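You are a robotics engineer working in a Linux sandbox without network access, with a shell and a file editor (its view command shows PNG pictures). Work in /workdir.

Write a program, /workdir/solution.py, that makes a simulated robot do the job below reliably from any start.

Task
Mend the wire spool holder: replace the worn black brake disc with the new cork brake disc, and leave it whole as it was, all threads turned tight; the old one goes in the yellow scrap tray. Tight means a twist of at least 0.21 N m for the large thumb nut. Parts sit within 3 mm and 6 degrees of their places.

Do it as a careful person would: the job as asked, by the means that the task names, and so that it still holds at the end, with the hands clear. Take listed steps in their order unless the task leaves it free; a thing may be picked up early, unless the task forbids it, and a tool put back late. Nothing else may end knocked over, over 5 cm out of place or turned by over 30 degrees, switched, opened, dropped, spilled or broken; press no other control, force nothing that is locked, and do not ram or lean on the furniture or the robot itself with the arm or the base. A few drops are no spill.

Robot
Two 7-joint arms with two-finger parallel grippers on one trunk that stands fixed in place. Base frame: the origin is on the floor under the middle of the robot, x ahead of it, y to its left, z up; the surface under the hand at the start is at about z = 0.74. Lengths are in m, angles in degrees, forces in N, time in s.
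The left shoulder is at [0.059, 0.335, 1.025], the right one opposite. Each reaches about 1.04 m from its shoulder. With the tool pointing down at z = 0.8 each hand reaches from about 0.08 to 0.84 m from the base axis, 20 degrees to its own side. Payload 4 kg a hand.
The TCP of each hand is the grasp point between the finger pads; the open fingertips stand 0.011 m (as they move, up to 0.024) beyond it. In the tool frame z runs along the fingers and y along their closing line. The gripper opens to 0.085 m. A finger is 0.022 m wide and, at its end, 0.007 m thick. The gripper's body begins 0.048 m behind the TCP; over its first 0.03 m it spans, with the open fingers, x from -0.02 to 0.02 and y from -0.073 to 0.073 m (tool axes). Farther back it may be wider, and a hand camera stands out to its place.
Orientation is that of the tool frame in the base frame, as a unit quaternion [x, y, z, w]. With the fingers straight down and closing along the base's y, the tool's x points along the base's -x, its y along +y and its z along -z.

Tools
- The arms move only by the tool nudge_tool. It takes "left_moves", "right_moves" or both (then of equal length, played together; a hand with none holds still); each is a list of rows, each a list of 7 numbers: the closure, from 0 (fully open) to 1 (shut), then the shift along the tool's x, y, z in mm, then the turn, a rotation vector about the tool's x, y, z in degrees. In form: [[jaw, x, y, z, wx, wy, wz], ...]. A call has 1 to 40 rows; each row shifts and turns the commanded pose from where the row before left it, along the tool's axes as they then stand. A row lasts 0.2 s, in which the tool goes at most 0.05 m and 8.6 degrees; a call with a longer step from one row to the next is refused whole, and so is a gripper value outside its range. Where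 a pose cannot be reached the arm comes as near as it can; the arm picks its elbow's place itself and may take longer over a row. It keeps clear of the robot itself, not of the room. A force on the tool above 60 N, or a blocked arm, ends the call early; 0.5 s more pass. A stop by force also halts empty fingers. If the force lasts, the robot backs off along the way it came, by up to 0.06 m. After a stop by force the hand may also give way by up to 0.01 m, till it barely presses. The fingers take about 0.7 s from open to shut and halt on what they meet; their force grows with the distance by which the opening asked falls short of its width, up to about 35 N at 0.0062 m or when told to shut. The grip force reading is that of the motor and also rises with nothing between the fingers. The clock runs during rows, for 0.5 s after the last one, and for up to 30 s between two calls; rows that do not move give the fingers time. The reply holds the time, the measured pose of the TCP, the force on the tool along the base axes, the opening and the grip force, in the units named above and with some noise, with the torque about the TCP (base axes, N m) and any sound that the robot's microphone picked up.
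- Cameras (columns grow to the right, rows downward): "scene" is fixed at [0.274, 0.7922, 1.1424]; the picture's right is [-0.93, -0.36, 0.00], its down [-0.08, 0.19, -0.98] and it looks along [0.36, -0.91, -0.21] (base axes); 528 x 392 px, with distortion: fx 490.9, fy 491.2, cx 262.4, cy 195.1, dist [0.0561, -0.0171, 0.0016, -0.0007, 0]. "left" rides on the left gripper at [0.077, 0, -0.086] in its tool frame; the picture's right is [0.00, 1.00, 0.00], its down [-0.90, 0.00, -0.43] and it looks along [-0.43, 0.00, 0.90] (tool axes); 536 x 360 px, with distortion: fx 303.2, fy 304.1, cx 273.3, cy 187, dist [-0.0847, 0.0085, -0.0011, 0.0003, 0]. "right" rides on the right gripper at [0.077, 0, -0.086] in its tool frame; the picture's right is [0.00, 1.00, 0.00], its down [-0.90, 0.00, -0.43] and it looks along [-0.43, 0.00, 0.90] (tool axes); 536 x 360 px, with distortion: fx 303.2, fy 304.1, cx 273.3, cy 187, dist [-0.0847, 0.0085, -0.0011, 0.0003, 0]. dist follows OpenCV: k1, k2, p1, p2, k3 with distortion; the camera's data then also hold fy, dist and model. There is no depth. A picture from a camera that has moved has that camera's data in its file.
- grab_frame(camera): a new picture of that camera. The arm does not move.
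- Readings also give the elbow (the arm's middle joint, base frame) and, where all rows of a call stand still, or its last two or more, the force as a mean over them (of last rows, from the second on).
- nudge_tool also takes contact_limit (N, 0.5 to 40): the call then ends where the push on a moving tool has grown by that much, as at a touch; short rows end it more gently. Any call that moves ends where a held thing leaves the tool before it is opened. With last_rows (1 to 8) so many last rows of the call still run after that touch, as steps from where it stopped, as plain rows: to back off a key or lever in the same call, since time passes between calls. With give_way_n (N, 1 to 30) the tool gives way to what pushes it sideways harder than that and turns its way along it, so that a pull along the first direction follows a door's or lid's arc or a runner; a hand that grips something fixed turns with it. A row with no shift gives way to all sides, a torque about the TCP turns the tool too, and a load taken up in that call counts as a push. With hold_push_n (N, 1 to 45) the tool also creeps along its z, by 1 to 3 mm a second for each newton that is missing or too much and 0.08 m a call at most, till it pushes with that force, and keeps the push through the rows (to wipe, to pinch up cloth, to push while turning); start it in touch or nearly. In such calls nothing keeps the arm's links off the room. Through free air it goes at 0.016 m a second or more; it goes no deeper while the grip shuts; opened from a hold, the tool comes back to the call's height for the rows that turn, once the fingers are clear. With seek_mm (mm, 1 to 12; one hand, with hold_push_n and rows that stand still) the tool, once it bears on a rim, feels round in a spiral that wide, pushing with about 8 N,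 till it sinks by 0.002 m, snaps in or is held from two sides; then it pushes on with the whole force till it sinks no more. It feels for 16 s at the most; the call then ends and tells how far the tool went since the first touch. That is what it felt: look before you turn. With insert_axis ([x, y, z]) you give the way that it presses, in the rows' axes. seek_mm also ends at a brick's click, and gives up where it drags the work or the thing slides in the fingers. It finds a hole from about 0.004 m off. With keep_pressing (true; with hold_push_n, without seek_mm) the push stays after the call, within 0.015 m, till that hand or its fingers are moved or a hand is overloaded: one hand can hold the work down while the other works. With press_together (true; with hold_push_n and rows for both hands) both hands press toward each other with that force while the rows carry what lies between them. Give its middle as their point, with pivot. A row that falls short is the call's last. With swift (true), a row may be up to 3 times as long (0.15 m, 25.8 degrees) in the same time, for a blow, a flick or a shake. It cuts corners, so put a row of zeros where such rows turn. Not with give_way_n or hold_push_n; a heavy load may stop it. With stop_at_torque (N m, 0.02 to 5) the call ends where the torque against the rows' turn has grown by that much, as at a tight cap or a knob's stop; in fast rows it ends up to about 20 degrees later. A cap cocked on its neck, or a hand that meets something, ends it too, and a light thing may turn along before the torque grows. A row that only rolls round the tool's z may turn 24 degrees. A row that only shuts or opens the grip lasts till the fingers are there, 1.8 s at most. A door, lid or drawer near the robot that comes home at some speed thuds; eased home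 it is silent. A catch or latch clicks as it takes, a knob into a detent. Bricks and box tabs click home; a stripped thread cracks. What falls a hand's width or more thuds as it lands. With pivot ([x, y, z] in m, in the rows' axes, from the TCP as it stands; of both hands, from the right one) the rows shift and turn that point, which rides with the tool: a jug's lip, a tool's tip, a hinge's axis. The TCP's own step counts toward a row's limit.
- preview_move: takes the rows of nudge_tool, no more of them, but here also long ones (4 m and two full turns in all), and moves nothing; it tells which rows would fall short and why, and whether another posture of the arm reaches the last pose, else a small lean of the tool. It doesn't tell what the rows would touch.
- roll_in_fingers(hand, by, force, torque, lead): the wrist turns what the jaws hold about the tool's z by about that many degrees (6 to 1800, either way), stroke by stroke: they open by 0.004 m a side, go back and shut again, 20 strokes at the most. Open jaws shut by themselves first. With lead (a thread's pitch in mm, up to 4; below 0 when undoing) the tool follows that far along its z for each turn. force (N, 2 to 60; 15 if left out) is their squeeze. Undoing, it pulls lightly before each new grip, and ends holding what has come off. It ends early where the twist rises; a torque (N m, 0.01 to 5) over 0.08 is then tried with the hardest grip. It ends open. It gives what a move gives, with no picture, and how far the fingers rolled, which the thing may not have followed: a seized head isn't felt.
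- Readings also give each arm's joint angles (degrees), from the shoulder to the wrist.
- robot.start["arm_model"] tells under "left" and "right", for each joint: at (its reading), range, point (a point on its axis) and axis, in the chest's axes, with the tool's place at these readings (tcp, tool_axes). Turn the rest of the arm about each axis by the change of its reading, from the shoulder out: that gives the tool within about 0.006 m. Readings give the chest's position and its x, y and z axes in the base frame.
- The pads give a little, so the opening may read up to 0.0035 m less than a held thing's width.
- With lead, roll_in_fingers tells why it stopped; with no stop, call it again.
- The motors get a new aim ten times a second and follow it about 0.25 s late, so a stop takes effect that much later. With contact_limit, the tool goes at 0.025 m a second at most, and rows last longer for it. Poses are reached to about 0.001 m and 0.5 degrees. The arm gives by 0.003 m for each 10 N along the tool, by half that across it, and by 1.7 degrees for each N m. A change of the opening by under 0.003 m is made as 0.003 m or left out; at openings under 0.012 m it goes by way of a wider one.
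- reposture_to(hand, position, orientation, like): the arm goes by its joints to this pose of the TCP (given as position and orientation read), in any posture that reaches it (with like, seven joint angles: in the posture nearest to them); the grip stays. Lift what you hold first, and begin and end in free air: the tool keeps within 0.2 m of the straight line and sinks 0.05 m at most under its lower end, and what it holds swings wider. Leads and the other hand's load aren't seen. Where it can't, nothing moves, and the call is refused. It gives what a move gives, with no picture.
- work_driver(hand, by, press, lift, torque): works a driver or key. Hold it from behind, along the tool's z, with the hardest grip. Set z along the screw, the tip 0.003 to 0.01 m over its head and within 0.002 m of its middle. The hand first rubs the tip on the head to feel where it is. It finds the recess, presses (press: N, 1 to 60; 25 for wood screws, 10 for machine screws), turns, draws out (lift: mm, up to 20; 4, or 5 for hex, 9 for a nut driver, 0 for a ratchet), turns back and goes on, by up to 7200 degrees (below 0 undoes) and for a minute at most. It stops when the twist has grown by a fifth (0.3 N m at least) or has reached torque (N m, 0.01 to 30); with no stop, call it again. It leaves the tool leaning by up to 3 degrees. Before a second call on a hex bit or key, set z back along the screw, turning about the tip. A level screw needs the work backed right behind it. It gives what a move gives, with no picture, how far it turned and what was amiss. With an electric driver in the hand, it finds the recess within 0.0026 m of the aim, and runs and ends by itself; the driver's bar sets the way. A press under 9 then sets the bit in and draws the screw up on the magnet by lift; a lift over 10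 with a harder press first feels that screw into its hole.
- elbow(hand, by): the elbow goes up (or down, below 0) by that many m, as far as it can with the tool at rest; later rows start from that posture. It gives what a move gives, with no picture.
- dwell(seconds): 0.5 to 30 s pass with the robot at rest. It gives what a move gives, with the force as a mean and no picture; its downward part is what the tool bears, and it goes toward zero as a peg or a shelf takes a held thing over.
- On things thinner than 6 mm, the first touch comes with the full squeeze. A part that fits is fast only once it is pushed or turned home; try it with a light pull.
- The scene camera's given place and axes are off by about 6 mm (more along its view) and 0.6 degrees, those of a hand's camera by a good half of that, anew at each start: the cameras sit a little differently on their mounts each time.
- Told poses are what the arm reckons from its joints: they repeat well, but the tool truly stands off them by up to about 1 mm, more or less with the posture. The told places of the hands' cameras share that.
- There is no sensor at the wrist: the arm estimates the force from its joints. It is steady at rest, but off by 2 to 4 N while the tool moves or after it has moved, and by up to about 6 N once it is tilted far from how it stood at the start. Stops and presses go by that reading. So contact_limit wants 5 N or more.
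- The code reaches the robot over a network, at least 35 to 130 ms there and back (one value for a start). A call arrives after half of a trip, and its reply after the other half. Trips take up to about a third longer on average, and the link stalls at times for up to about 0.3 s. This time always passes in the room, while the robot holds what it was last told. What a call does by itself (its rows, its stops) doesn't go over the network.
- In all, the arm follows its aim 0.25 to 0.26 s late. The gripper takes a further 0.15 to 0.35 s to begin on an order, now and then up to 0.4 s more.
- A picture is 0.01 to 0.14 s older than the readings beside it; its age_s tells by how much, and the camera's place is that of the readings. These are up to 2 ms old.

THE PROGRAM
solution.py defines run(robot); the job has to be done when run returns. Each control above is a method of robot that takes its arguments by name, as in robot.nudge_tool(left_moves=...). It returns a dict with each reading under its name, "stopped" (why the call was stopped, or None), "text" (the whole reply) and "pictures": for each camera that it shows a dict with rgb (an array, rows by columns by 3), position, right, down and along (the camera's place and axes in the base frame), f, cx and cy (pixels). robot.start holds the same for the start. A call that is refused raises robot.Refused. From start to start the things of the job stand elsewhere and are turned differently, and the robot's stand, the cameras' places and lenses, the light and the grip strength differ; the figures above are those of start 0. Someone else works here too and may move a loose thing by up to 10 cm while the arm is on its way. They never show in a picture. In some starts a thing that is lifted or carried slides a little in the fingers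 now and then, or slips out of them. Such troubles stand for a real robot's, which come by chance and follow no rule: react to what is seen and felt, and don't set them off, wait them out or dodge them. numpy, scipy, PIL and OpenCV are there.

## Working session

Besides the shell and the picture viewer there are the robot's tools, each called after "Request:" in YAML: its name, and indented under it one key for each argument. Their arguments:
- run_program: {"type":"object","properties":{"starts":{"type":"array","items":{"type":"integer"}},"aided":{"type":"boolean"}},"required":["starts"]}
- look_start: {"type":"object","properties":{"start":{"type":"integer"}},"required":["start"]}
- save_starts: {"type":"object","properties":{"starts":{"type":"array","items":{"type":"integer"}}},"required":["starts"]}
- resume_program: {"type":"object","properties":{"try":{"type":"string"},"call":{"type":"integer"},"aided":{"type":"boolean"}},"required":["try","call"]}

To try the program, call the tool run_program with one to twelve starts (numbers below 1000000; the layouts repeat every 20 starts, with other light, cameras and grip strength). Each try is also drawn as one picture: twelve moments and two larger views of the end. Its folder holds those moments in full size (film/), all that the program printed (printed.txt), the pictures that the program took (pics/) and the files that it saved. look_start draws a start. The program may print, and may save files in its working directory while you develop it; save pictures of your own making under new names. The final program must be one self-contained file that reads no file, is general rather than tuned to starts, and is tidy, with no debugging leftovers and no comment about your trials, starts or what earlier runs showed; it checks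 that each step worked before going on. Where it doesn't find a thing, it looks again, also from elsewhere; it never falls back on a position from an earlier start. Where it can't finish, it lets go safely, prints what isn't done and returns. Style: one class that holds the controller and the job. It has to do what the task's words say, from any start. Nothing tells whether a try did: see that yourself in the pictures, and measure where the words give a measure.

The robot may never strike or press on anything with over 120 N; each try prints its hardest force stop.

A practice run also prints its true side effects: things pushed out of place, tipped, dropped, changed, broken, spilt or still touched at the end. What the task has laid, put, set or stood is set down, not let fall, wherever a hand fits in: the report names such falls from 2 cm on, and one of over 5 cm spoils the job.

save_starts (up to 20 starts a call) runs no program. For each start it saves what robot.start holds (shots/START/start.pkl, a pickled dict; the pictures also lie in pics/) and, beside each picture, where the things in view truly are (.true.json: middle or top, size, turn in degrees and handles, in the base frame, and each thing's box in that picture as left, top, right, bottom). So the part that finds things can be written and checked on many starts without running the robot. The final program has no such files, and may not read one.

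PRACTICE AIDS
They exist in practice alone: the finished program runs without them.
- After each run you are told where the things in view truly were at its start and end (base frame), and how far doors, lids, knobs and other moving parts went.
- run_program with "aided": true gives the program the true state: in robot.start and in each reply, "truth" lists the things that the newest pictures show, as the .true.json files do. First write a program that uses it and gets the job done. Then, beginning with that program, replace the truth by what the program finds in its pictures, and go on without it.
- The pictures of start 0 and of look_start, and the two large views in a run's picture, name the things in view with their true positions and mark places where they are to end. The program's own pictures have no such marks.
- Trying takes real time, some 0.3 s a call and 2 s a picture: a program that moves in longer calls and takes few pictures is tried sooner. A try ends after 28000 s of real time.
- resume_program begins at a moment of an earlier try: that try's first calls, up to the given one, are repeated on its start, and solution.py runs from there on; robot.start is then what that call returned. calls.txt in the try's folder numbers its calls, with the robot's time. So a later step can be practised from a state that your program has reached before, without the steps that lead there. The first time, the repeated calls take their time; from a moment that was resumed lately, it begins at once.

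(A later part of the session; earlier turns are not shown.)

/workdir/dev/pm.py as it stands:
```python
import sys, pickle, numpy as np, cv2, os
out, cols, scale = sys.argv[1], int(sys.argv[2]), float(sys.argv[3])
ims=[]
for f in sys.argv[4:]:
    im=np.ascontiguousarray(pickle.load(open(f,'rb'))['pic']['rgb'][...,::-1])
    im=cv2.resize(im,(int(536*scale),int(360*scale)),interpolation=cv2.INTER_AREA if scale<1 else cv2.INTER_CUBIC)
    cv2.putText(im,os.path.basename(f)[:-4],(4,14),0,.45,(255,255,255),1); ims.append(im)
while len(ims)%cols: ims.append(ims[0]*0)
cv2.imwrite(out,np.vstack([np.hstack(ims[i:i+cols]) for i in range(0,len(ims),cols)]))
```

```bash
cd /workdir; cat src/50_job.py; cat dev/devtail.py; cat dev/build.sh; cat dev/vt.py; cat dev/mkres.py
```

```text
    # ---------------------------------------------------------------- the job

    def survey(self):
        """Finds the holder, calibrates the camera on it, and finds the board, the tray and the cork disc."""
        self.play(self.rows_between(self.pose("right"), (np.array([0.32, -0.32, 1.2]), self.axes(150.0, 0.0)), 0.0), "right")
        views, self.holder, self.mount = [], None, np.zeros(6)
        for view in self.lookouts():
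            views.append(view)
            if self.holder is None:
                self.balance(view)
                self.holder = self.find_holder(view)
            if self.holder and len(views) > 1:
                break
        else:
            raise RuntimeError("the holder is not in sight")
        self.map_board(views)
        heading = self.heading_for("spring", self.seated("spring"), SLANT)
        for back, heading, tilt in ((0.07, heading, SLANT), (0, HOME_HEADING, 0.0), (0, 20.0, 0.0), (0, STROKE[0], 0.0)):
            self.travel(self.holder.at - back * self.level(heading) + OVER_Z * UP, heading, tilt)
            views.append(self.look())
        holder = max((self.fit_holder(views[-4:], self.holder.at, self.holder.yaw + turn, (0.014, 0.014), True)
                      for turn in (0, 180)), key=lambda each: each.support)
        self.mount = holder.mount
        holder = self.fit_holder(views[-5:], holder.at, holder.yaw, (0.002, 0.002), True)
        if holder.support < BORNE_OUT:
            raise RuntimeError("the holder does not look as it should")
        self.holder, self.mount = holder, holder.mount
        self.map_board(views)

        def find_cork(view):
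            return self.find_part(view, "cork disc")

        self.tray = next(filter(None, map(self.find_tray, views)), None) or self.search("tray", self.find_tray)
        self.loose["cork disc"] = next(filter(None, map(find_cork, views)), None) or self.search("cork disc", find_cork)

    def in_tray(self, name):
        pose = self.loose.get(name)
        return bool(pose) and self.within(self.tray, TRAY_HALF - 0.6 * self.radius(name), pose.at)

    def scrap(self):
        """Lays the worn disc, which is in the hand, in the tray. It leans, and comes to rest on its front edge."""
        def plan(tilt):
            rise = self.radius("worn disc") * np.sin(np.radians(SLANT - tilt))
            return self.best_grasp("worn disc", self.resting("worn disc", self.tray.at, TRAY_FLOOR_Z + rise), tilt)

        for _ in range(4):
            grasp = min(map(plan, TRAY_TILTS), key=lambda each: each.cost - each.tilt / 30)
            if np.isinf(grasp.cost):
                raise RuntimeError("the hand does not fit into the tray")
            over = self.resting("worn disc", self.tray.at, TRAY_FLOOR_Z + 0.07)
            self.travel(self.tool_for(over, grasp.heading, grasp.tilt), grasp.heading, grasp.tilt)
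            before, self.tray = self.tray, self.fit_tray(self.look(), self.tray) or self.search("tray", self.find_tray)
            if self.apart(self.tray, before) < 0.008:
                self.set_down(self.tray.at, TRAY_FLOOR_Z, grasp.heading, grasp.tilt)
                return
        raise RuntimeError("the tray does not stand still")

    def strip_top(self):
        """Takes the top part off the spindle and lays it where it belongs for now."""
        name = self.stack[-1]
        if name == "nut":
            self.undo_nut()
        else:
            self.take_off()
        if name == "worn disc":
            self.scrap()
        else:
            self.park(self.tilt_for(name))

    def recover(self):
        """After a step that did not work: gets clear, looks where things are, and empties the hand."""
        self.aim_here()
        if self.held and self.apart(self.in_hand(), self.holder) < 0.01:
            self.lift_off()
        elif not self.held and self.opening < 0.045:
            self.open_to(0.045)
        self.move(self.aim[0] * FLAT + max(self.aim[0][2], OVER_Z) * UP, step=0.005, contact_limit=20.0)
        self.go_home()
        view = self.look()
        self.holder = self.find_holder(view) or self.search("holder", self.find_holder)
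        self.tray = self.find_tray(view) or self.tray
        for name in set(self.loose) - self.fallen:
            self.loose[name] = self.find_part(view, name) or self.loose[name]
        if self.held:
            self.park(float(np.clip(np.degrees(np.arctan2(self.held.axis[0], -self.held.axis[2])), *TILTS)))
        if not self.fallen:
            self.set_jaw(FULL_OPENING)
            self.look_at_holder(SLANT)

    def find_fallen(self, name):
        """Looks for a part on the spindle, and else closely at all that may be it from the lookouts."""
        def find(view):
            for upright in self.poses_for(view, name):
                rough = self.fit_any_way_up([view], name, upright.at)
                if self.shows(view, name, rough) and all(self.apart(rough, other) > 0.01 for other in examined):
                    examined.append(rough)
                    if pose := self.examine(name, rough.at):
                        return pose
            return None

        self.set_jaw(FULL_OPENING)
        view, examined = self.look_at_holder(SLANT), []
        rests = [PARTS[name].seat] + [PARTS[name].seat + THREAD_TURNS * PITCH] * (name == "nut")
        if any(self.find_on_spindle(view, name, rest) for rest in rests):
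            self.stack.append(name)
            del self.loose[name]
        else:
            self.loose[name] = self.find_on_spindle(view, name, SHOULDER_Z) or self.search(name, find)
        self.fallen.discard(name)

    def check_scrap(self):
        """Sees from above, with the hand clear, whether the worn disc still lies in the tray."""
        def find_both(view):
            self.tray = self.find_tray(view) or self.tray
            return self.find_part(view, "worn disc")

        self.loose["worn disc"] = self.search("worn disc", find_both)
        return self.in_tray("worn disc")

    def next_step(self):
        """Does what is due; returns whether the job is done."""
        if self.tangled():
            self.go_home()
        if self.fallen:
            self.find_fallen(min(self.fallen))
        elif self.stack != MENDED[:len(self.stack)]:
            self.strip_top()
        elif not self.in_tray("worn disc"):
            self.pick("worn disc")
            self.scrap()
        elif self.stack == MENDED[:-1]:
            self.start_nut()
        elif self.stack != MENDED:
            self.put_on(MENDED[len(self.stack)])
        elif not self.tight:
            self.tighten_nut()
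        else:
            return self.check_scrap()
        return False

    def give_up(self):
        """Sets down what is in the hand, draws back and says what is left to do."""
        try:
            self.aim_here()
            if self.held:
                self.feel(BENCH_Z - self.in_hand().at[2])
                self.let_go()
            elif self.opening < 0.045:
                self.open_to(0.045)
            self.move(self.aim[0] * FLAT + max(self.aim[0][2], OVER_Z + 0.03) * UP, step=0.005, contact_limit=20.0)
        except RuntimeError as trouble:
            print(f"While letting go: {trouble}.")
        left = [f"the {name} is not back on the spindle" for name in MENDED[1:] if name not in self.stack]
        left += ["the cork disc is not fitted"] * ("cork disc" not in self.stack)
        left += ["the worn disc is not in the tray"] * (not self.in_tray("worn disc"))
        left += ["the nut has not been tightened"] * (not self.tight)
        print("Not done: " + "; ".join(left or ["the last check"]) + ".")

    def mend(self):
        surveyed, setbacks, shaken = False, [], False
        for _ in range(120):
            try:
                if not surveyed:
                    self.survey()
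                    surveyed = True
                elif shaken:
                    self.recover()
                elif self.next_step():
                    print("The cork disc is fitted, the nut is tight and the worn disc lies in the tray.")
                    return
                shaken = False
            except RuntimeError as trouble:
                print(f"Setback: {trouble}.")
                # What goes wrong more than once is tried from another side.
                self.favoured = HOME_HEADING + (0.0, 30.0, -25.0, 55.0)[setbacks.count(str(trouble)) % 4]
                setbacks.append(str(trouble))
                shaken = True
                if len(setbacks) > MOST_SETBACKS:
                    break
        self.give_up()


def run(robot):
    SpoolHolderRepair(robot).mend()


import pickle, copy, time, traceback, sys
np.set_printoptions(suppress=True, precision=4, linewidth=250)
NAMES = {'nut': 'large thumb nut', 'spring': 'brake spring', 'collar': 'red clamp collar', 'spool': 'small blue spool', 'plate': 'brass carrier plate', 'worn disc': 'worn black brake disc', 'cork disc': 'cork brake disc'}
STATE = ('mount', 'white', 'holder', 'board', 'tray', 'stack', 'loose', 'fallen', 'held', 'tight', 'favoured', 'heading', 'tilt', 'jaw', 'aim')


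def short(x):
    if isinstance(x, SimpleNamespace):
        if hasattr(x, 'lens'): return 'view'
        return '<' + ' '.join(f'{k}={short(v)}' for k, v in vars(x).items() if k not in ('bare', 'mount')) + '>'
    if isinstance(x, np.ndarray): return str(x) if x.size < 10 else 'arr'
    if isinstance(x, (float, np.floating)): return f'{x:.4g}'
    if isinstance(x, (tuple, list)): return '(' + ','.join(map(short, x)) + ')'
    return str(x) if not callable(x) else 'fn'


class Dev(SpoolHolderRepair):
    def __init__(self, robot):
        super().__init__(robot)
        self.f = open('log.txt', 'w'); self.level_ = 0; self.n = 0; self.truth = {}; self.ncall = 0; self.where = []

    def log(self, *a):
        print(f"{self.reading['clock']:7.1f} #{self.ncall:<4d}", ' ' * self.level_, *a, file=self.f, flush=True)

    def call(self, control, **kw):
        before = self.reading
        try:
            return super().call(control, **kw)
        finally:
            self.ncall += 1
            r = self.reading
            for t in r.get('truth') or []: self.truth[t['name']] = t
            if control not in ('grab_frame', 'dwell'):
                self.log('.', control, len(kw.get('left_moves', [])), *[f'{k}={v}' for k, v in kw.items() if k in ('contact_limit', 'seek_mm', 'torque')], r['left_position'], 'F', r['left_force'], 'w', r['left_gripper_width'], 'J', [round(a) for a in r['left_joint angles']], (r['stopped'] or '')[:140])

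    def state(self):
        s = {k: copy.deepcopy(getattr(self, k)) for k in STATE if hasattr(self, k)}
        if s.get('board') is not None: s['board'].bare = s['board'].bare.astype(np.float16)
        return s

    def look(self):
        v = super().look()
        self.n += 1
        tag = self.where[-1] if self.where else ''
        rep = {k: x for k, x in self.reading.items() if k not in ('pictures', 'arm_model')}
        s = self.state()
        pickle.dump(dict(pic=v.lens, rep=rep, stack=list(self.stack), held=s['held'], state=s, truth=copy.deepcopy(self.truth), ncall=self.ncall), open(f'p{self.n:03d}_{tag}.pkl', 'wb'))
        self.log('LOOK', self.n, 'h %.0f t %.0f' % (self.heading, self.tilt))
        return v

    def err(self, name, pose):
        t = self.truth.get(NAMES.get(name, name))
        if not t or pose is None: return ''
        return 'ERR ' + str(np.round((pose.at - np.array(t.get('centre', t.get('top')))) * 1000, 1)) + ' tilt ' + str(t.get('tilt'))


def wrap(name):
    inner = getattr(SpoolHolderRepair, name)

    def outer(self, *a, **k):
        vision = name in VISION
        if not vision:
            self.log('>', name, *map(short, a)); self.where.append(name)
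        self.level_ += 1; t0 = time.process_time()
        try:
            r = inner(self, *a, **k)
        except RuntimeError as e:
            self.level_ -= 1; self.log('!', name, e); raise
        finally:
            if not vision: self.where.pop()
        self.level_ -= 1
        extra = ''
        if name in ('find_part', 'find_on_spindle'): extra = self.err(a[1], r)
        if name == 'examine': extra = self.err(a[0], r)
        if name == 'check_hold': extra = self.err(self.held.name, self.in_hand())
        if name == 'look_at_holder': extra = self.err('spool holder foot', self.holder)
        if name in ('find_tray', 'fit_tray'): extra = self.err('scrap tray', r)
        if name == 'survey': extra = short([self.mount, self.holder, self.tray, self.board]) + self.err('spool holder foot', self.holder)
        if vision or r is not None or extra:
            self.log('<', name, *([short(x) for x in a[1:2] if isinstance(x, str)]), short(r), extra, 'cpu %.1f' % (time.process_time() - t0))
        return r
    setattr(Dev, name, outer)


VISION = ['find_part', 'find_on_spindle', 'check_hold', 'find_holder', 'find_tray', 'fit_tray', 'fit_holder', 'fit_part_', 'spindle_tip', 'free_spot', 'heading_for', 'fit_any_way_up']
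for _n in VISION + 'survey scrap recover find_fallen examine drag_clear check_scrap give_up take pick rearrange park set_down look_at_holder lift_off take_off lower_onto_spindle put_on reach_round_nut thread_holds undo_nut start_nut tighten_nut go_home travel search'.split():
    if hasattr(SpoolHolderRepair, _n): wrap(_n)


def run(robot):
    job = Dev(robot)
    try:
        job.mend()
    except Exception:
        job.log(traceback.format_exc()); raise
    print('clock', job.reading['clock'], 'looks', job.n, 'calls', job.ncall)
#!/bin/bash
cd /workdir
if [ "$1" = final ]; then cat src/*.py > solution.py; else cat src/*.py dev/devtail.py $2 > solution.py; fi
python -c "import ast,sys; ast.parse(open('solution.py').read())" && wc -l solution.py
"""offline vision harness"""
import os
os.environ['OMP_NUM_THREADS']=os.environ['OPENBLAS_NUM_THREADS']='1'
import sys, pickle, glob, time, numpy as np, cv2
cv2.setNumThreads(1)
src=''.join(open('/workdir/src/'+f).read() for f in sorted(os.listdir('/workdir/src')) if f.endswith('.py'))
open('/workdir/dev/all.py','w').write(src)
exec(compile(src,'/workdir/dev/all.py','exec'))
np.set_printoptions(suppress=True, precision=2, linewidth=200)
NAMES = {'nut': 'large thumb nut', 'spring': 'brake spring', 'collar': 'red clamp collar', 'spool': 'small blue spool', 'plate': 'brass carrier plate', 'worn disc': 'worn black brake disc', 'cork disc': 'cork brake disc'}
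class Fake:
    Refused=KeyError
    def __init__(s): s.start=pickle.load(open('/workdir/shots/0/start.pkl','rb'))
    def grab_frame(s,camera): return dict(s.D['rep'],pictures={'left':s.D['pic']},stopped=None)
    def dwell(s,seconds): return dict(s.D['rep'],stopped=None)
def newjob(): return SpoolHolderRepair(Fake())
def load(j,f):
    D=j.robot.D=pickle.load(open(f,'rb')); j.stack=list(D['stack']); j.held=D['held']
    for k,v in D.get('state',{}).items(): setattr(j,k,v)
    v=j.look(); v.D=D; return v
def truth_holder(D):
    t=D['truth']['spool holder foot']; return SimpleNamespace(at=np.array(t['centre'])*FLAT,yaw=t['yaw'])
def draw(j,v,pts,solids,scale=3,crop=None):
    im=np.ascontiguousarray(v.lens['rgb'][...,::-1]).copy()
    c,_=cv2.findContours(v.clear,cv2.RETR_LIST,cv2.CHAIN_APPROX_NONE)
    im=cv2.resize(im,None,fx=scale,fy=scale,interpolation=cv2.INTER_CUBIC)
    cv2.polylines(im,[((k+.5)*scale).astype(np.int32) for k in c],True,(255,0,255),1)
    u=j.project(v,pts[j.visible(v,pts,solids)])
    for p in u: cv2.circle(im,tuple(int(x*16) for x in (p+.5)*scale-.5),16,(0,255,0),-1,cv2.LINE_AA,4)
    if crop:
        c=(u.mean(0)*scale).astype(int); im=cv2.getRectSubPix(im,(crop,crop),(float(c[0]),float(c[1])))
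    return im
"""mkres.py PKL 'python statements on job' -> dev/res.py (practice harness for resumed tries)"""
import sys, pickle, base64, zlib
D=pickle.load(open(sys.argv[1],'rb')); S=pickle.load(open('/workdir/shots/0/start.pkl','rb'))
blob=base64.b64encode(zlib.compress(pickle.dumps((D['state'],S['arm_model'])))).decode()
body=sys.argv[2] if len(sys.argv)>2 else 'pass'
open('/workdir/dev/res.py','w').write(f'''

import base64, zlib
def run(robot):
    state, model = pickle.loads(zlib.decompress(base64.b64decode({blob!r})))
    robot.start.setdefault('arm_model', model)
    job = Dev(robot)
    for k, v in state.items(): setattr(job, k, v)
    job.board.bare = job.board.bare.astype(np.float32)
    job.aim_here(); job.survey = lambda: None
    try:
        exec({body!r}, globals(), dict(job=job))
        job.mend()
    except Exception:
        job.log(traceback.format_exc()); raise
    print('clock', job.reading['clock'], 'looks', job.n, 'calls', job.ncall)
''')
print(D['ncall'], D['rep']['clock'])
```

```bash
cd /workdir; grep -n "" runs/028_start42/log.txt | awk -F'#' '{split($2,a," "); if (a[1]>=240 && a[1]<=330) print}' | cut -c1-230
```

```text
355:  810.6 #240       . nudge_tool 1 [0.4918, 0.364, 0.8283] F [-1.8, 0.1, 1.9] w 0.0304 J [13, 46, 17, 87, 0, 68, 33] 
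356:  813.2 #241       . nudge_tool 10 contact_limit=7.0 [0.4918, 0.3644, 0.779] F [-1.8, 0.0, 2.9] w 0.0304 J [12, 50, 16, 88, -1, 62, 33] 
357:  814.1 #242       . nudge_tool 2 [0.4924, 0.3634, 0.7801] F [-2.3, 1.3, 2.1] w 0.0304 J [13, 50, 16, 88, -1, 62, 32] 
358:  815.1 #243       . nudge_tool 2 [0.4909, 0.3637, 0.7803] F [-0.7, 1.4, 1.0] w 0.0304 J [13, 50, 16, 88, -1, 62, 32] 
359:  816.0 #244       . nudge_tool 2 [0.4908, 0.3636, 0.7789] F [-0.7, 0.6, 1.7] w 0.0304 J [13, 50, 16, 88, -1, 62, 32] 
360:  817.0 #245       . nudge_tool 2 [0.4915, 0.3628, 0.7801] F [-1.5, 0.1, -0.9] w 0.0304 J [13, 50, 16, 88, -1, 62, 32] 
361:  818.1 #247       LOOK 48 h -31 t -23
362:  818.1 #247       < find_part spring <at=[0.4863 0.3668 0.7607] axis=[ 0.8677 -0.497   0.0001] support=0.7789> ERR [-1.7  0.8 -0.3] tilt 90 cpu 0.1
363:  819.4 #248       . nudge_tool 1 [0.4914, 0.3629, 0.78] F [-1.5, 0.0, -0.8] w 0.0184 J [13, 50, 16, 88, -1, 62, 32] 
364:  819.4 #248      < take True  cpu 0.6
365:  819.4 #248      > park 65
366:  819.4 #248       < free_spot (<at=[0.462 0.194 0.763] axis=[0. 0. 1.]>,-90)  cpu 0.3
367:  819.4 #248       > set_down [0.462 0.194 0.763] 0.752 -90 65
368:  819.4 #248        > travel [0.4614 0.213  0.8207] -90 65
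369:  820.4 #249         . nudge_tool 1 [0.4915, 0.3635, 0.8065] F [-1.7, 0.6, -2.4] w 0.0184 J [13, 48, 18, 88, -1, 66, 33] 
370:  824.0 #250         . nudge_tool 15 [0.4618, 0.2131, 0.8066] F [-2.7, 0.7, 2.4] w 0.0184 J [-56, 77, -53, 106, -11, 40, 121] 
371:  826.9 #251         . elbow 0 [0.4616, 0.2133, 0.8062] F [-4.5, -0.5, 2.3] w 0.0184 J [-22, 59, 0, 108, -63, 71, 167] 
372:  827.7 #252         . nudge_tool 1 [0.4607, 0.2127, 0.8214] F [-3.9, -1.8, 0.7] w 0.0184 J [-23, 57, 0, 108, -62, 71, 166] 
373:  828.7 #254        LOOK 49 h -90 t 65
374:  828.7 #254        < check_hold [-0.0011  0.0017  0.    ] ERR [-0.7  1.4 -2.1] tilt 3 cpu 0.1
375:  831.9 #255        . nudge_tool 13 contact_limit=7.0 [0.4617, 0.2137, 0.7721] F [-3.1, -1.0, 4.8] w 0.0184 J [-23, 64, 0, 106, -64, 69, 170] stopped in row 12 (left hand): the force on the tool changed by as much as was asked
376:  833.1 #256        . nudge_tool 1 [0.4616, 0.2137, 0.7721] F [-3.1, -1.4, 4.1] w 0.0304 J [-23, 64, 0, 106, -64, 69, 170] 
377:  834.0 #257        . nudge_tool 2 [0.4609, 0.2132, 0.829] F [-3.0, -0.5, 0.3] w 0.0304 J [-23, 56, -1, 109, -62, 71, 165] 
378:  835.1 #259        LOOK 50 h -90 t 65
379:  835.1 #259        < find_part spring <at=[0.4609 0.1973 0.763 ] axis=[0. 0. 1.] support=0.8> ERR [-1.1  1.3  0. ] tilt 0 cpu 0.1
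380:  835.1 #259      > examine spring [0.4609 0.1973 0.763 ]
381:  835.1 #259       > travel [0.4018 0.1869 0.95  ] -170 0
382:  838.7 #260        . nudge_tool 14 [0.4021, 0.1864, 0.8291] F [-1.7, -0.1, 0.6] w 0.0852 J [28, 27, 8, 119, -6, 34, 154] 
383:  840.0 #261        . nudge_tool 4 [0.4013, 0.1881, 0.9495] F [-1.6, -0.2, -1.2] w 0.0852 J [31, 14, 11, 109, -3, 56, 151] 
384:  841.1 #263       LOOK 51 h -170 t 0
385:  841.1 #263       > travel [0.4909 0.1454 0.95  ] -60 0
386:  844.9 #264        . nudge_tool 15 [0.4902, 0.1462, 0.9498] F [-1.4, -0.2, 2.5] w 0.0852 J [45, 28, 33, 92, -17, 65, 53] 
387:  846.1 #265        . elbow 0 [0.4901, 0.1463, 0.95] F [-1.6, -1.2, 1.0] w 0.0852 J [39, 27, 23, 91, -12, 64, 48] 
388:  847.2 #267       LOOK 52 h -60 t 0
389:  847.2 #267       > travel [0.4994 0.2433 0.95  ] 50 0
390:  850.9 #268        . nudge_tool 15 [0.499, 0.2438, 0.9499] F [-2.3, -1.7, 0.1] w 0.0852 J [44, 30, 51, 96, -25, 66, -37] 
391:  852.3 #269        . elbow 0 [0.4992, 0.244, 0.95] F [-1.1, -0.4, 0.8] w 0.0852 J [34, 26, 34, 96, -16, 63, -46] 
392:  853.4 #271       LOOK 53 h 50 t 0
393:  853.4 #271       < fit_any_way_up spring <at=[0.4608 0.1964 0.763 ] axis=[0. 0. 1.] support=0.7872>  cpu 3.7
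394:  853.4 #271      < examine <at=[0.4608 0.1964 0.763 ] axis=[0. 0. 1.] support=0.7872> ERR [-1.2  0.4  0. ] tilt 0 cpu 3.9
395:  853.4 #271     > take spring -90 55
396:  853.4 #271      > travel [0.4608 0.2071 0.8288] -90 55
397:  859.0 #272       . nudge_tool 4 [0.4998, 0.2435, 0.8287] F [-1.6, 0.9, 1.4] w 0.0304 J [30, 36, 28, 104, -23, 45, -40] 
398:  863.9 #273       . nudge_tool 21 [0.4616, 0.2084, 0.8294] F [-1.4, 0.9, 2.2] w 0.0304 J [-60, 91, -84, 110, 47, 47, 61] 
399:  868.4 #274       . elbow 0 [0.4608, 0.2073, 0.8286] F [-2.5, 0.5, 2.1] w 0.0304 J [-30, 51, -17, 112, -52, 53, 152] 
400:  869.4 #276      LOOK 54 h -90 t 55
401:  869.4 #276      < find_part spring <at=[0.6275 0.0093 0.763 ] axis=[0. 0. 1.] support=0.68> ERR [ 184.5 -263.7    0. ] tilt 0 cpu 0.3
402:  869.4 #276     < take False  cpu 0.3
403:  869.4 #276     > take spring -120 55
404:  869.4 #276      > travel [0.6328 0.0185 0.8288] -120 55
405:  871.5 #277       . nudge_tool 4 [0.4602, 0.2079, 0.9492] F [-2.8, -0.9, 0.3] w 0.0304 J [-30, 34, -17, 109, -49, 65, 138] 
406:  874.5 #278       . nudge_tool 8 [0.6318, 0.0194, 0.9514] F [-3.2, -2.1, 0.8] w 0.0304 J [3, 70, -19, 29, -34, 99, 107] 
407:  876.0 #279       . nudge_tool 4 [0.6338, 0.019, 0.8282] F [-1.7, -0.9, 1.4] w 0.0304 J [3, 79, -19, 32, -32, 92, 116] 
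408:  877.1 #281      LOOK 55 h -120 t 55
409:  877.1 #281      < find_part spring <at=[ 0.5995 -0.1058  0.767 ] axis=[0. 0. 1.] support=0.6164> ERR [ 156.5 -378.8    4. ] tilt 0 cpu 0.2
410:  877.1 #281     < take False  cpu 0.5
411:  877.1 #281     > rearrange spring
412:  877.1 #281      > drag_clear spring
413:  877.1 #281       > travel [ 0.5995 -0.1058  0.8221] -90 0
414:  880.2 #282        . nudge_tool 2 [0.6333, 0.0181, 0.8705] F [-2.5, -0.2, 2.3] w 0.0 J [3, 75, -17, 32, -35, 94, 114] 
415:  882.7 #283        . nudge_tool 9 [0.5992, -0.1064, 0.8735] F [-1.6, 0.3, -0.5] w 0.0 J [42, 64, 13, 31, -11, 85, 55] 
416:  883.7 #284        . nudge_tool 2 [0.5998, -0.1061, 0.8216] F [-1.6, 0.2, 2.1] w 0.0 J [42, 66, 12, 36, -11, 78, 56] 
417:  886.0 #285       . nudge_tool 8 contact_limit=7.0 [0.6001, -0.106, 0.7876] F [-1.9, -0.2, 3.7] w 0.0 J [42, 68, 12, 38, -11, 74, 56] 
418:  889.4 #286       . nudge_tool 14 [0.5666, -0.0919, 0.7876] F [3.8, -0.1, 9.0] w 0.0 J [44, 61, 11, 54, -11, 65, 56] 
419:  890.3 #287       . nudge_tool 2 [0.5591, -0.0888, 0.8209] F [-1.4, -0.5, 0.2] w 0.0 J [44, 58, 11, 54, -10, 68, 56] 
420:  890.3 #287      > examine spring [ 0.5625 -0.0905  0.767 ]
421:  890.3 #287       > travel [ 0.5034 -0.1009  0.95  ] -170 0
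422:  893.1 #288        . nudge_tool 11 [0.5039, -0.1007, 0.8215] F [-2.2, 0.4, -0.6] w 0.0852 J [41, 54, -7, 64, 6, 63, 122] 
423:  894.5 #289        . nudge_tool 4 [0.5033, -0.1004, 0.9502] F [-1.0, -1.0, 0.1] w 0.0852 J [40, 47, -9, 52, 6, 80, 123] 
424:  895.5 #291       LOOK 56 h -170 t 0
425:  895.5 #291       > travel [ 0.6011 -0.0445  0.95  ] 50 0
426:  902.2 #292        . nudge_tool 30 [0.6012, -0.0444, 0.9504] F [-2.8, 0.1, -1.0] w 0.0852 J [44, 56, 33, 37, -27, 91, -74] 
427:  903.3 #293        . elbow 0 [0.6011, -0.0441, 0.9505] F [-1.3, 0.1, -0.4] w 0.0852 J [42, 56, 28, 37, -23, 91, -76] 
428:  904.4 #295       LOOK 57 h 50 t 0
429:  904.4 #295       < fit_any_way_up spring <at=[ 0.5615 -0.1043  0.7689] axis=[0.0663 0.3833 0.9213] support=0.6094>  cpu 2.5
430:  904.4 #295      < examine <at=[ 0.5615 -0.1043  0.7689] axis=[0.0663 0.3833 0.9213] support=0.6094> ERR [ 118.5 -377.3    5.9] tilt 0 cpu 2.7
431:  904.4 #295     > rearrange spring
432:  904.4 #295      > drag_clear spring
433:  904.4 #295       > travel [ 0.5615 -0.1043  0.8268] -90 0
434:  909.1 #296        . nudge_tool 2 [0.6011, -0.0448, 0.896] F [-2.3, 0.0, 0.3] w 0.0 J [44, 57, 28, 44, -23, 82, -74] 
435:  913.5 #297        . nudge_tool 19 [0.5617, -0.1049, 0.8965] F [-0.4, 0.6, 0.4] w 0.0 J [41, 57, 0, 42, 0, 81, 49] 
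436:  914.6 #298        . nudge_tool 3 [0.5612, -0.1047, 0.8278] F [-1.0, 1.0, 0.2] w 0.0 J [41, 60, 1, 48, -1, 72, 50] 
437:  916.9 #299       . nudge_tool 8 contact_limit=7.0 [0.5609, -0.1042, 0.7916] F [-0.9, -0.2, 1.3] w 0.0 J [41, 62, 1, 50, -1, 68, 49] 
438:  920.3 #300       . nudge_tool 14 [0.5774, -0.1409, 0.7877] F [-2.7, 5.0, 8.3] w 0.0 J [42, 69, 1, 35, -1, 76, 48] 
439:  921.2 #301       . nudge_tool 2 [0.5754, -0.1408, 0.8257] F [-0.8, -0.5, -0.4] w 0.0 J [42, 67, 1, 33, -1, 80, 48] 
440:  921.2 #301      > examine spring [ 0.5768 -0.1412  0.767 ]
441:  921.2 #301       < fit_any_way_up spring <at=[ 0.5768 -0.1412  0.767 ] axis=[0. 0. 1.] support=0>  cpu 0.0
442:  921.2 #301     ! rearrange the spring has got away
443:  921.2 #301    ! pick the spring has got away
444:  921.2 #301   ! put_on the spring has got away
445:  921.2 #301   > recover
446:  922.6 #302    . nudge_tool 1 [0.5757, -0.1412, 0.8259] F [-2.6, 1.2, 0.7] w 0.0448 J [42, 67, 1, 32, -1, 80, 48] 
447:  928.5 #303    . nudge_tool 25 contact_limit=20.0 [0.5752, -0.1404, 0.9502] F [-1.0, 0.9, -1.8] w 0.0448 J [42, 70, 3, 2, -3, 107, 48] 
448:  928.5 #303    > go_home
449:  929.3 #304     . nudge_tool 1 [0.5752, -0.1404, 0.9501] F [-1.1, 0.9, -1.7] w 0.0448 J [42, 70, 3, 2, -3, 107, 48] 
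450:  932.9 #305     . nudge_tool 13 [0.4798, 0.1803, 0.9597] F [-1.7, -2.1, -0.8] w 0.0448 J [6, 24, -19, 94, 9, 63, 153] 
451:  934.3 #306     . nudge_tool 4 [0.4804, 0.1813, 1.0906] F [-0.1, -0.1, -0.4] w 0.0448 J [5, 20, -21, 76, 7, 86, 155] 
452:  935.8 #307     . reposture_to 0 [0.4797, 0.1798, 1.0903] F [-1.0, 0.3, -1.0] w 0.0448 J [-3, 22, -35, 75, 12, 87, 150] 
453:  936.5 #308     . nudge_tool 1 [0.4808, 0.1802, 1.0899] F [-2.0, -0.2, -0.2] w 0.0448 J [-4, 22, -35, 75, 12, 86, 150] 
454:  937.6 #310    LOOK 58 h -180 t 0
455:  937.6 #310     < fit_holder <at=[0.5508 0.0774 0.    ] yaw=-116 support=0.7359>  cpu 0.3
456:  937.6 #310     < fit_holder <at=[0.5508 0.0774 0.    ] yaw=-29.73 support=0.5843>  cpu 0.3
457:  937.6 #310     < fit_holder <at=[0.5509 0.0775 0.    ] yaw=63.07 support=0.5867>  cpu 0.3
458:  937.6 #310     < fit_holder <at=[0.5508 0.0774 0.    ] yaw=160.2 support=0.5377>  cpu 0.3
459:  937.6 #310    < find_holder <at=[0.5508 0.0774 0.    ] yaw=-116 support=0.7359>  cpu 1.3
460:  937.6 #310    < find_tray <at=[ 0.579 -0.114  0.   ] yaw=-90 half=[0.059 0.048] area=1763> ERR [  -4.    5. -756.] tilt None cpu 0.0
461:  937.6 #310    < find_part nut <at=[0.6057 0.2951 0.759 ] axis=[ 0.  0. -1.] support=0.7752> ERR [-1.3  1.1  0. ] tilt 180 cpu 0.1
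462:  937.6 #310    < find_part worn disc <at=[ 0.574  -0.1379  0.76  ] axis=[0. 0. 1.] support=0.955> ERR [0.  1.1 0. ] tilt 0 cpu 0.1
463:  937.6 #310   > find_fallen spring
464:  937.6 #310    > look_at_holder 55
465:  937.6 #310     < heading_for -90  cpu 0.0
466:  937.6 #310     > travel [0.5508 0.0869 0.95  ] -90 55
467:  940.7 #311      . nudge_tool 4 [0.4804, 0.1797, 0.949] F [-1.0, -0.2, -0.8] w 0.0848 J [-3, 28, -33, 94, 16, 63, 145] 
468:  944.3 #312      . nudge_tool 15 [0.5517, 0.0863, 0.95] F [-3.9, -0.8, 1.2] w 0.0848 J [-22, 45, -35, 94, -41, 51, 115] 
469:  946.2 #313      . elbow 0 [0.5515, 0.0866, 0.9502] F [-3.5, -0.8, 2.8] w 0.0848 J [-1, 40, 0, 95, -62, 67, 129] 
470:  947.3 #315     LOOK 59 h -90 t 55
471:  947.3 #315     < fit_holder <at=[0.5508 0.0779 0.    ] yaw=-116.2 support=0.6598>  cpu 0.2
472:  947.3 #315     < spindle_tip [0.5508 0.0782 0.    ]  cpu 0.0
473:  947.3 #315    < look_at_holder view ERR [  -0.2    1.2 -831. ] tilt 0 cpu 0.3
474:  947.3 #315    < find_on_spindle spring None  cpu 0.1
475:  947.3 #315    < find_on_spindle spring None  cpu 0.1
476:  947.3 #315    > search spring fn
477:  947.3 #315     > go_home
478:  948.5 #316      . nudge_tool 1 [0.5514, 0.0866, 0.9604] F [-2.0, -1.3, 0.4] w 0.0848 J [-2, 39, 0, 95, -62, 67, 128] 
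479:  952.1 #317      . nudge_tool 15 [0.481, 0.18, 0.9595] F [-0.1, -0.2, 0.1] w 0.0848 J [18, 23, -2, 94, 0, 63, 160] 
480:  953.4 #318      . nudge_tool 4 [0.4803, 0.1805, 1.0898] F [-2.5, 0.2, -0.4] w 0.0848 J [19, 18, -1, 76, 0, 85, 160] 
481:  955.8 #319      . reposture_to 0 [0.4802, 0.1806, 1.0898] F [-1.0, -0.8, -0.6] w 0.0848 J [-3, 22, -35, 75, 12, 86, 150] 
482:  956.5 #320      . nudge_tool 1 [0.48, 0.1791, 1.0903] F [-2.0, 0.5, 0.6] w 0.0848 J [-3, 22, -35, 75, 12, 87, 149] 
483:  957.3 #321     . nudge_tool 1 [0.4801, 0.1789, 1.09] F [-1.6, 0.7, 0.3] w 0.0848 J [-3, 22, -35, 75, 12, 87, 149] 
484:  958.3 #323     LOOK 60 h -180 t 0
485:  958.3 #323     < fit_any_way_up spring <at=[ 0.5637 -0.1231  0.7702] axis=[ 0.3016 -0.3625  0.8818] support=0.7333>  cpu 1.2
486:  958.3 #323     > examine spring [ 0.5637 -0.1231  0.7702]
487:  958.3 #323      > travel [ 0.5046 -0.1335  0.95  ] -170 0
488:  961.1 #324       . nudge_tool 4 [0.4798, 0.1794, 0.9499] F [-1.7, 0.0, 0.5] w 0.0848 J [-3, 28, -33, 94, 17, 64, 145] 
489:  963.6 #325       . nudge_tool 9 [0.5037, -0.1335, 0.9485] F [-1.0, 1.9, 0.5] w 0.0848 J [38, 54, -27, 42, 22, 88, 114] 
490:  964.8 #326       . elbow 0 [0.5045, -0.1336, 0.9493] F [-1.8, 0.2, -0.5] w 0.0848 J [41, 52, -15, 43, 12, 86, 119] 
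491:  965.8 #328      LOOK 61 h -170 t 0
492:  965.8 #328      < fit_any_way_up spring <at=[ 0.5684 -0.1235  0.767 ] axis=[0. 0. 1.] support=0.48>  cpu 1.3
493:  965.8 #328     < fit_any_way_up spring <at=[ 0.6038 -0.0416  0.7658] axis=[0.2006 0.3136 0.9281] support=0.7848>  cpu 1.3
494:  965.8 #328     < fit_any_way_up spring <at=[0.6241 0.031  0.7615] axis=[-0.6368 -0.771  -0.0003] support=0.75>  cpu 1.1
495:  965.8 #328     > examine spring [0.6241 0.031  0.7615]
496:  965.8 #328      > travel [0.565  0.0206 0.95  ] -170 0
497:  971.2 #329       . nudge_tool 5 [0.5648, 0.0212, 0.9498] F [-1.1, -1.8, 1.5] w 0.0848 J [24, 44, -17, 60, 12, 77, 132] 
```

```bash
cd /workdir; ls runs/028_start42; cat runs/028_start42/printed.txt | tail -30
```

```text
calls.txt
film
film.png
log.txt
p001_look_at_holder.pkl
p002_search.pkl
p003_examine.pkl
p004_examine.pkl
p005_examine.pkl
p006_look_at_holder.pkl
p007_search.pkl
p008_examine.pkl
p009_examine.pkl
p010_examine.pkl
p011_look_at_holder.pkl
p012_search.pkl
p013_examine.pkl
p014_examine.pkl
p015_examine.pkl
p016_take.pkl
p017_take.pkl
p018_take.pkl
p019_set_down.pkl
p020_set_down.pkl
p021_set_down.pkl
p022_set_down.pkl
p023_examine.pkl
p024_examine.pkl
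p025_examine.pkl
p026_take.pkl
p027_take.pkl
p028_take.pkl
p029_lower_onto_spindle.pkl
p030_look_at_holder.pkl
p031_take.pkl
p032_take.pkl
p033_take.pkl
p034_lower_onto_spindle.pkl
p035_look_at_holder.pkl
p036_take.pkl
p037_take.pkl
p038_take.pkl
p039_lower_onto_spindle.pkl
p040_look_at_holder.pkl
p041_take.pkl
p042_take.pkl
p043_take.pkl
p044_lower_onto_spindle.pkl
p045_look_at_holder.pkl
p046_take.pkl
p047_take.pkl
p048_take.pkl
p049_set_down.pkl
p050_set_down.pkl
p051_examine.pkl
p052_examine.pkl
p053_examine.pkl
p054_take.pkl
p055_take.pkl
p056_examine.pkl
p057_examine.pkl
p058_recover.pkl
p059_look_at_holder.pkl
p060_search.pkl
p061_examine.pkl
p062_examine.pkl
p063_examine.pkl
p064_examine.pkl
p065_examine.pkl
p066_examine.pkl
p067_examine.pkl
p068_take.pkl
p069_take.pkl
p070_take.pkl
p071_lower_onto_spindle.pkl
p072_look_at_holder.pkl
p073_take.pkl
p074_take.pkl
p075_take.pkl
p076_set_down.pkl
p077_examine.pkl
p078_examine.pkl
p079_examine.pkl
p080_take.pkl
p081_take.pkl
p082_take.pkl
p083_lower_onto_spindle.pkl
p084_look_at_holder.pkl
p085_look_at_holder.pkl
p086_search.pkl
pics
printed.txt
solution.py
Setback: the spring has got away.
The cork disc is fitted, the nut is tight and the worn disc lies in the tray.
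clock 1324.3 looks 86 calls 515
```

```bash
cd /workdir; R=runs/028_start42; python dev/pm.py /tmp/a.png 3 1 $R/p053_examine.pkl $R/p054_take.pkl $R/p055_take.pkl $R/p056_examine.pkl $R/p060_search.pkl $R/p061_examine.pkl; grep -n "fit_any_way_up\|< examine\|find_part spring" $R/log.txt | cut -c1-200
```

```text
23:  470.3 #13      < fit_any_way_up cork disc <at=[0.5092 0.1639 0.7632] axis=[-0.2751 -0.0846  0.9577] support=0.8919>  cpu 1.1
37:  486.9 #25       < fit_any_way_up cork disc <at=[0.5075 0.1637 0.769 ] axis=[-0.4977  0.2455  0.8319] support=0.9352>  cpu 3.9
38:  486.9 #25      < examine <at=[0.5075 0.1637 0.769 ] axis=[-0.4977  0.2455  0.8319] support=0.9352> ERR [-0.5  0.7  0. ] tilt 34 cpu 4.1
62:  510.5 #37      < fit_any_way_up nut <at=[0.6038 0.2941 0.759 ] axis=[0. 0. 1.] support=0.8434>  cpu 2.2
76:  529.1 #49       < fit_any_way_up nut <at=[0.6058 0.2947 0.759 ] axis=[ 0.  0. -1.] support=0.7817>  cpu 6.8
77:  529.1 #49      < examine <at=[0.6058 0.2947 0.759 ] axis=[ 0.  0. -1.] support=0.7817> ERR [-1.2  0.7  0. ] tilt 180 cpu 7.0
100:  556.7 #61      < fit_any_way_up spring <at=[0.4855 0.3666 0.7615] axis=[ 0.8543 -0.5198 -0.0022] support=0.7802>  cpu 1.2
113:  572.6 #72       < fit_any_way_up spring <at=[0.4869 0.3664 0.7607] axis=[ 0.8536 -0.5209  0.0001] support=0.6886>  cpu 3.5
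114:  572.6 #72      < examine <at=[0.4869 0.3664 0.7607] axis=[ 0.8536 -0.5209  0.0001] support=0.6886> ERR [-1.1  0.4 -0.3] tilt 90 cpu 3.7
169:  628.4 #114       < fit_any_way_up cork disc <at=[0.5577 0.2166 0.756 ] axis=[0. 0. 1.] support=0.9672>  cpu 4.0
170:  628.4 #114      < examine <at=[0.5577 0.2166 0.756 ] axis=[0. 0. 1.] support=0.9672> ERR [-1.3  0.6  0. ] tilt 0 cpu 4.2
352:  808.5 #237       < find_part spring <at=[0.4871 0.3664 0.7607] axis=[ 0.8654 -0.5011  0.0001] support=0.6667> ERR [-0.9  0.4 -0.3] tilt 90 cpu 0.1
354:  809.7 #239       < find_part spring <at=[0.487  0.3663 0.7607] axis=[ 0.8612 -0.5083  0.0001] support=0.6222> ERR [-1.   0.3 -0.3] tilt 90 cpu 0.1
362:  818.1 #247       < find_part spring <at=[0.4863 0.3668 0.7607] axis=[ 0.8677 -0.497   0.0001] support=0.7789> ERR [-1.7  0.8 -0.3] tilt 90 cpu 0.1
379:  835.1 #259        < find_part spring <at=[0.4609 0.1973 0.763 ] axis=[0. 0. 1.] support=0.8> ERR [-1.1  1.3  0. ] tilt 0 cpu 0.1
393:  853.4 #271       < fit_any_way_up spring <at=[0.4608 0.1964 0.763 ] axis=[0. 0. 1.] support=0.7872>  cpu 3.7
394:  853.4 #271      < examine <at=[0.4608 0.1964 0.763 ] axis=[0. 0. 1.] support=0.7872> ERR [-1.2  0.4  0. ] tilt 0 cpu 3.9
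401:  869.4 #276      < find_part spring <at=[0.6275 0.0093 0.763 ] axis=[0. 0. 1.] support=0.68> ERR [ 184.5 -263.7    0. ] tilt 0 cpu 0.3
409:  877.1 #281      < find_part spring <at=[ 0.5995 -0.1058  0.767 ] axis=[0. 0. 1.] support=0.6164> ERR [ 156.5 -378.8    4. ] tilt 0 cpu 0.2
429:  904.4 #295       < fit_any_way_up spring <at=[ 0.5615 -0.1043  0.7689] axis=[0.0663 0.3833 0.9213] support=0.6094>  cpu 2.5
430:  904.4 #295      < examine <at=[ 0.5615 -0.1043  0.7689] axis=[0.0663 0.3833 0.9213] support=0.6094> ERR [ 118.5 -377.3    5.9] tilt 0 cpu 2.7
441:  921.2 #301       < fit_any_way_up spring <at=[ 0.5768 -0.1412  0.767 ] axis=[0. 0. 1.] support=0>  cpu 0.0
485:  958.3 #323     < fit_any_way_up spring <at=[ 0.5637 -0.1231  0.7702] axis=[ 0.3016 -0.3625  0.8818] support=0.7333>  cpu 1.2
492:  965.8 #328      < fit_any_way_up spring <at=[ 0.5684 -0.1235  0.767 ] axis=[0. 0. 1.] support=0.48>  cpu 1.3
493:  965.8 #328     < fit_any_way_up spring <at=[ 0.6038 -0.0416  0.7658] axis=[0.2006 0.3136 0.9281] support=0.7848>  cpu 1.3
494:  965.8 #328     < fit_any_way_up spring <at=[0.6241 0.031  0.7615] axis=[-0.6368 -0.771  -0.0003] support=0.75>  cpu 1.1
506:  987.4 #338      < fit_any_way_up spring <at=[0.6111 0.0161 0.7609] axis=[ 0.919  -0.3943  0.0013] support=0.2468>  cpu 3.5
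507:  987.4 #338     < fit_any_way_up spring <at=[0.5351 0.0809 0.7859] axis=[0.2099 0.3191 0.9242] support=0.6875>  cpu 0.9
508:  987.4 #338     < fit_any_way_up spring <at=[0.4417 0.2731 0.763 ] axis=[0. 0. 1.] support=0.7549>  cpu 1.1
520: 1007.3 #348      < fit_any_way_up spring <at=[0.4421 0.2737 0.763 ] axis=[0. 0. 1.] support=0.7027>  cpu 3.6
521: 1007.3 #348     < examine <at=[0.4421 0.2737 0.763 ] axis=[0. 0. 1.] support=0.7027> ERR [-0.9  0.7  0. ] tilt 0 cpu 3.8
531: 1022.2 #353      < find_part spring <at=[0.4424 0.2746 0.763 ] axis=[0. 0. 1.] support=0.7353> ERR [-0.6  1.6  0. ] tilt 0 cpu 0.1
533: 1023.4 #355      < find_part spring <at=[0.4424 0.2746 0.763 ] axis=[0. 0. 1.] support=0.7549> ERR [-0.6  1.6  0. ] tilt 0 cpu 0.1
541: 1031.9 #363      < find_part spring <at=[0.4426 0.2747 0.763 ] axis=[0. 0. 1.] support=0.8218> ERR [-0.4  1.7  0. ] tilt 0 cpu 0.1
610: 1097.5 #410       < fit_any_way_up nut <at=[0.456  0.1776 0.759 ] axis=[0. 0. 1.] support=0.8814>  cpu 7.3
611: 1097.5 #410      < examine <at=[0.456  0.1776 0.759 ] axis=[0. 0. 1.] support=0.8814> ERR [-1.   0.6  0. ] tilt 0 cpu 7.5
```

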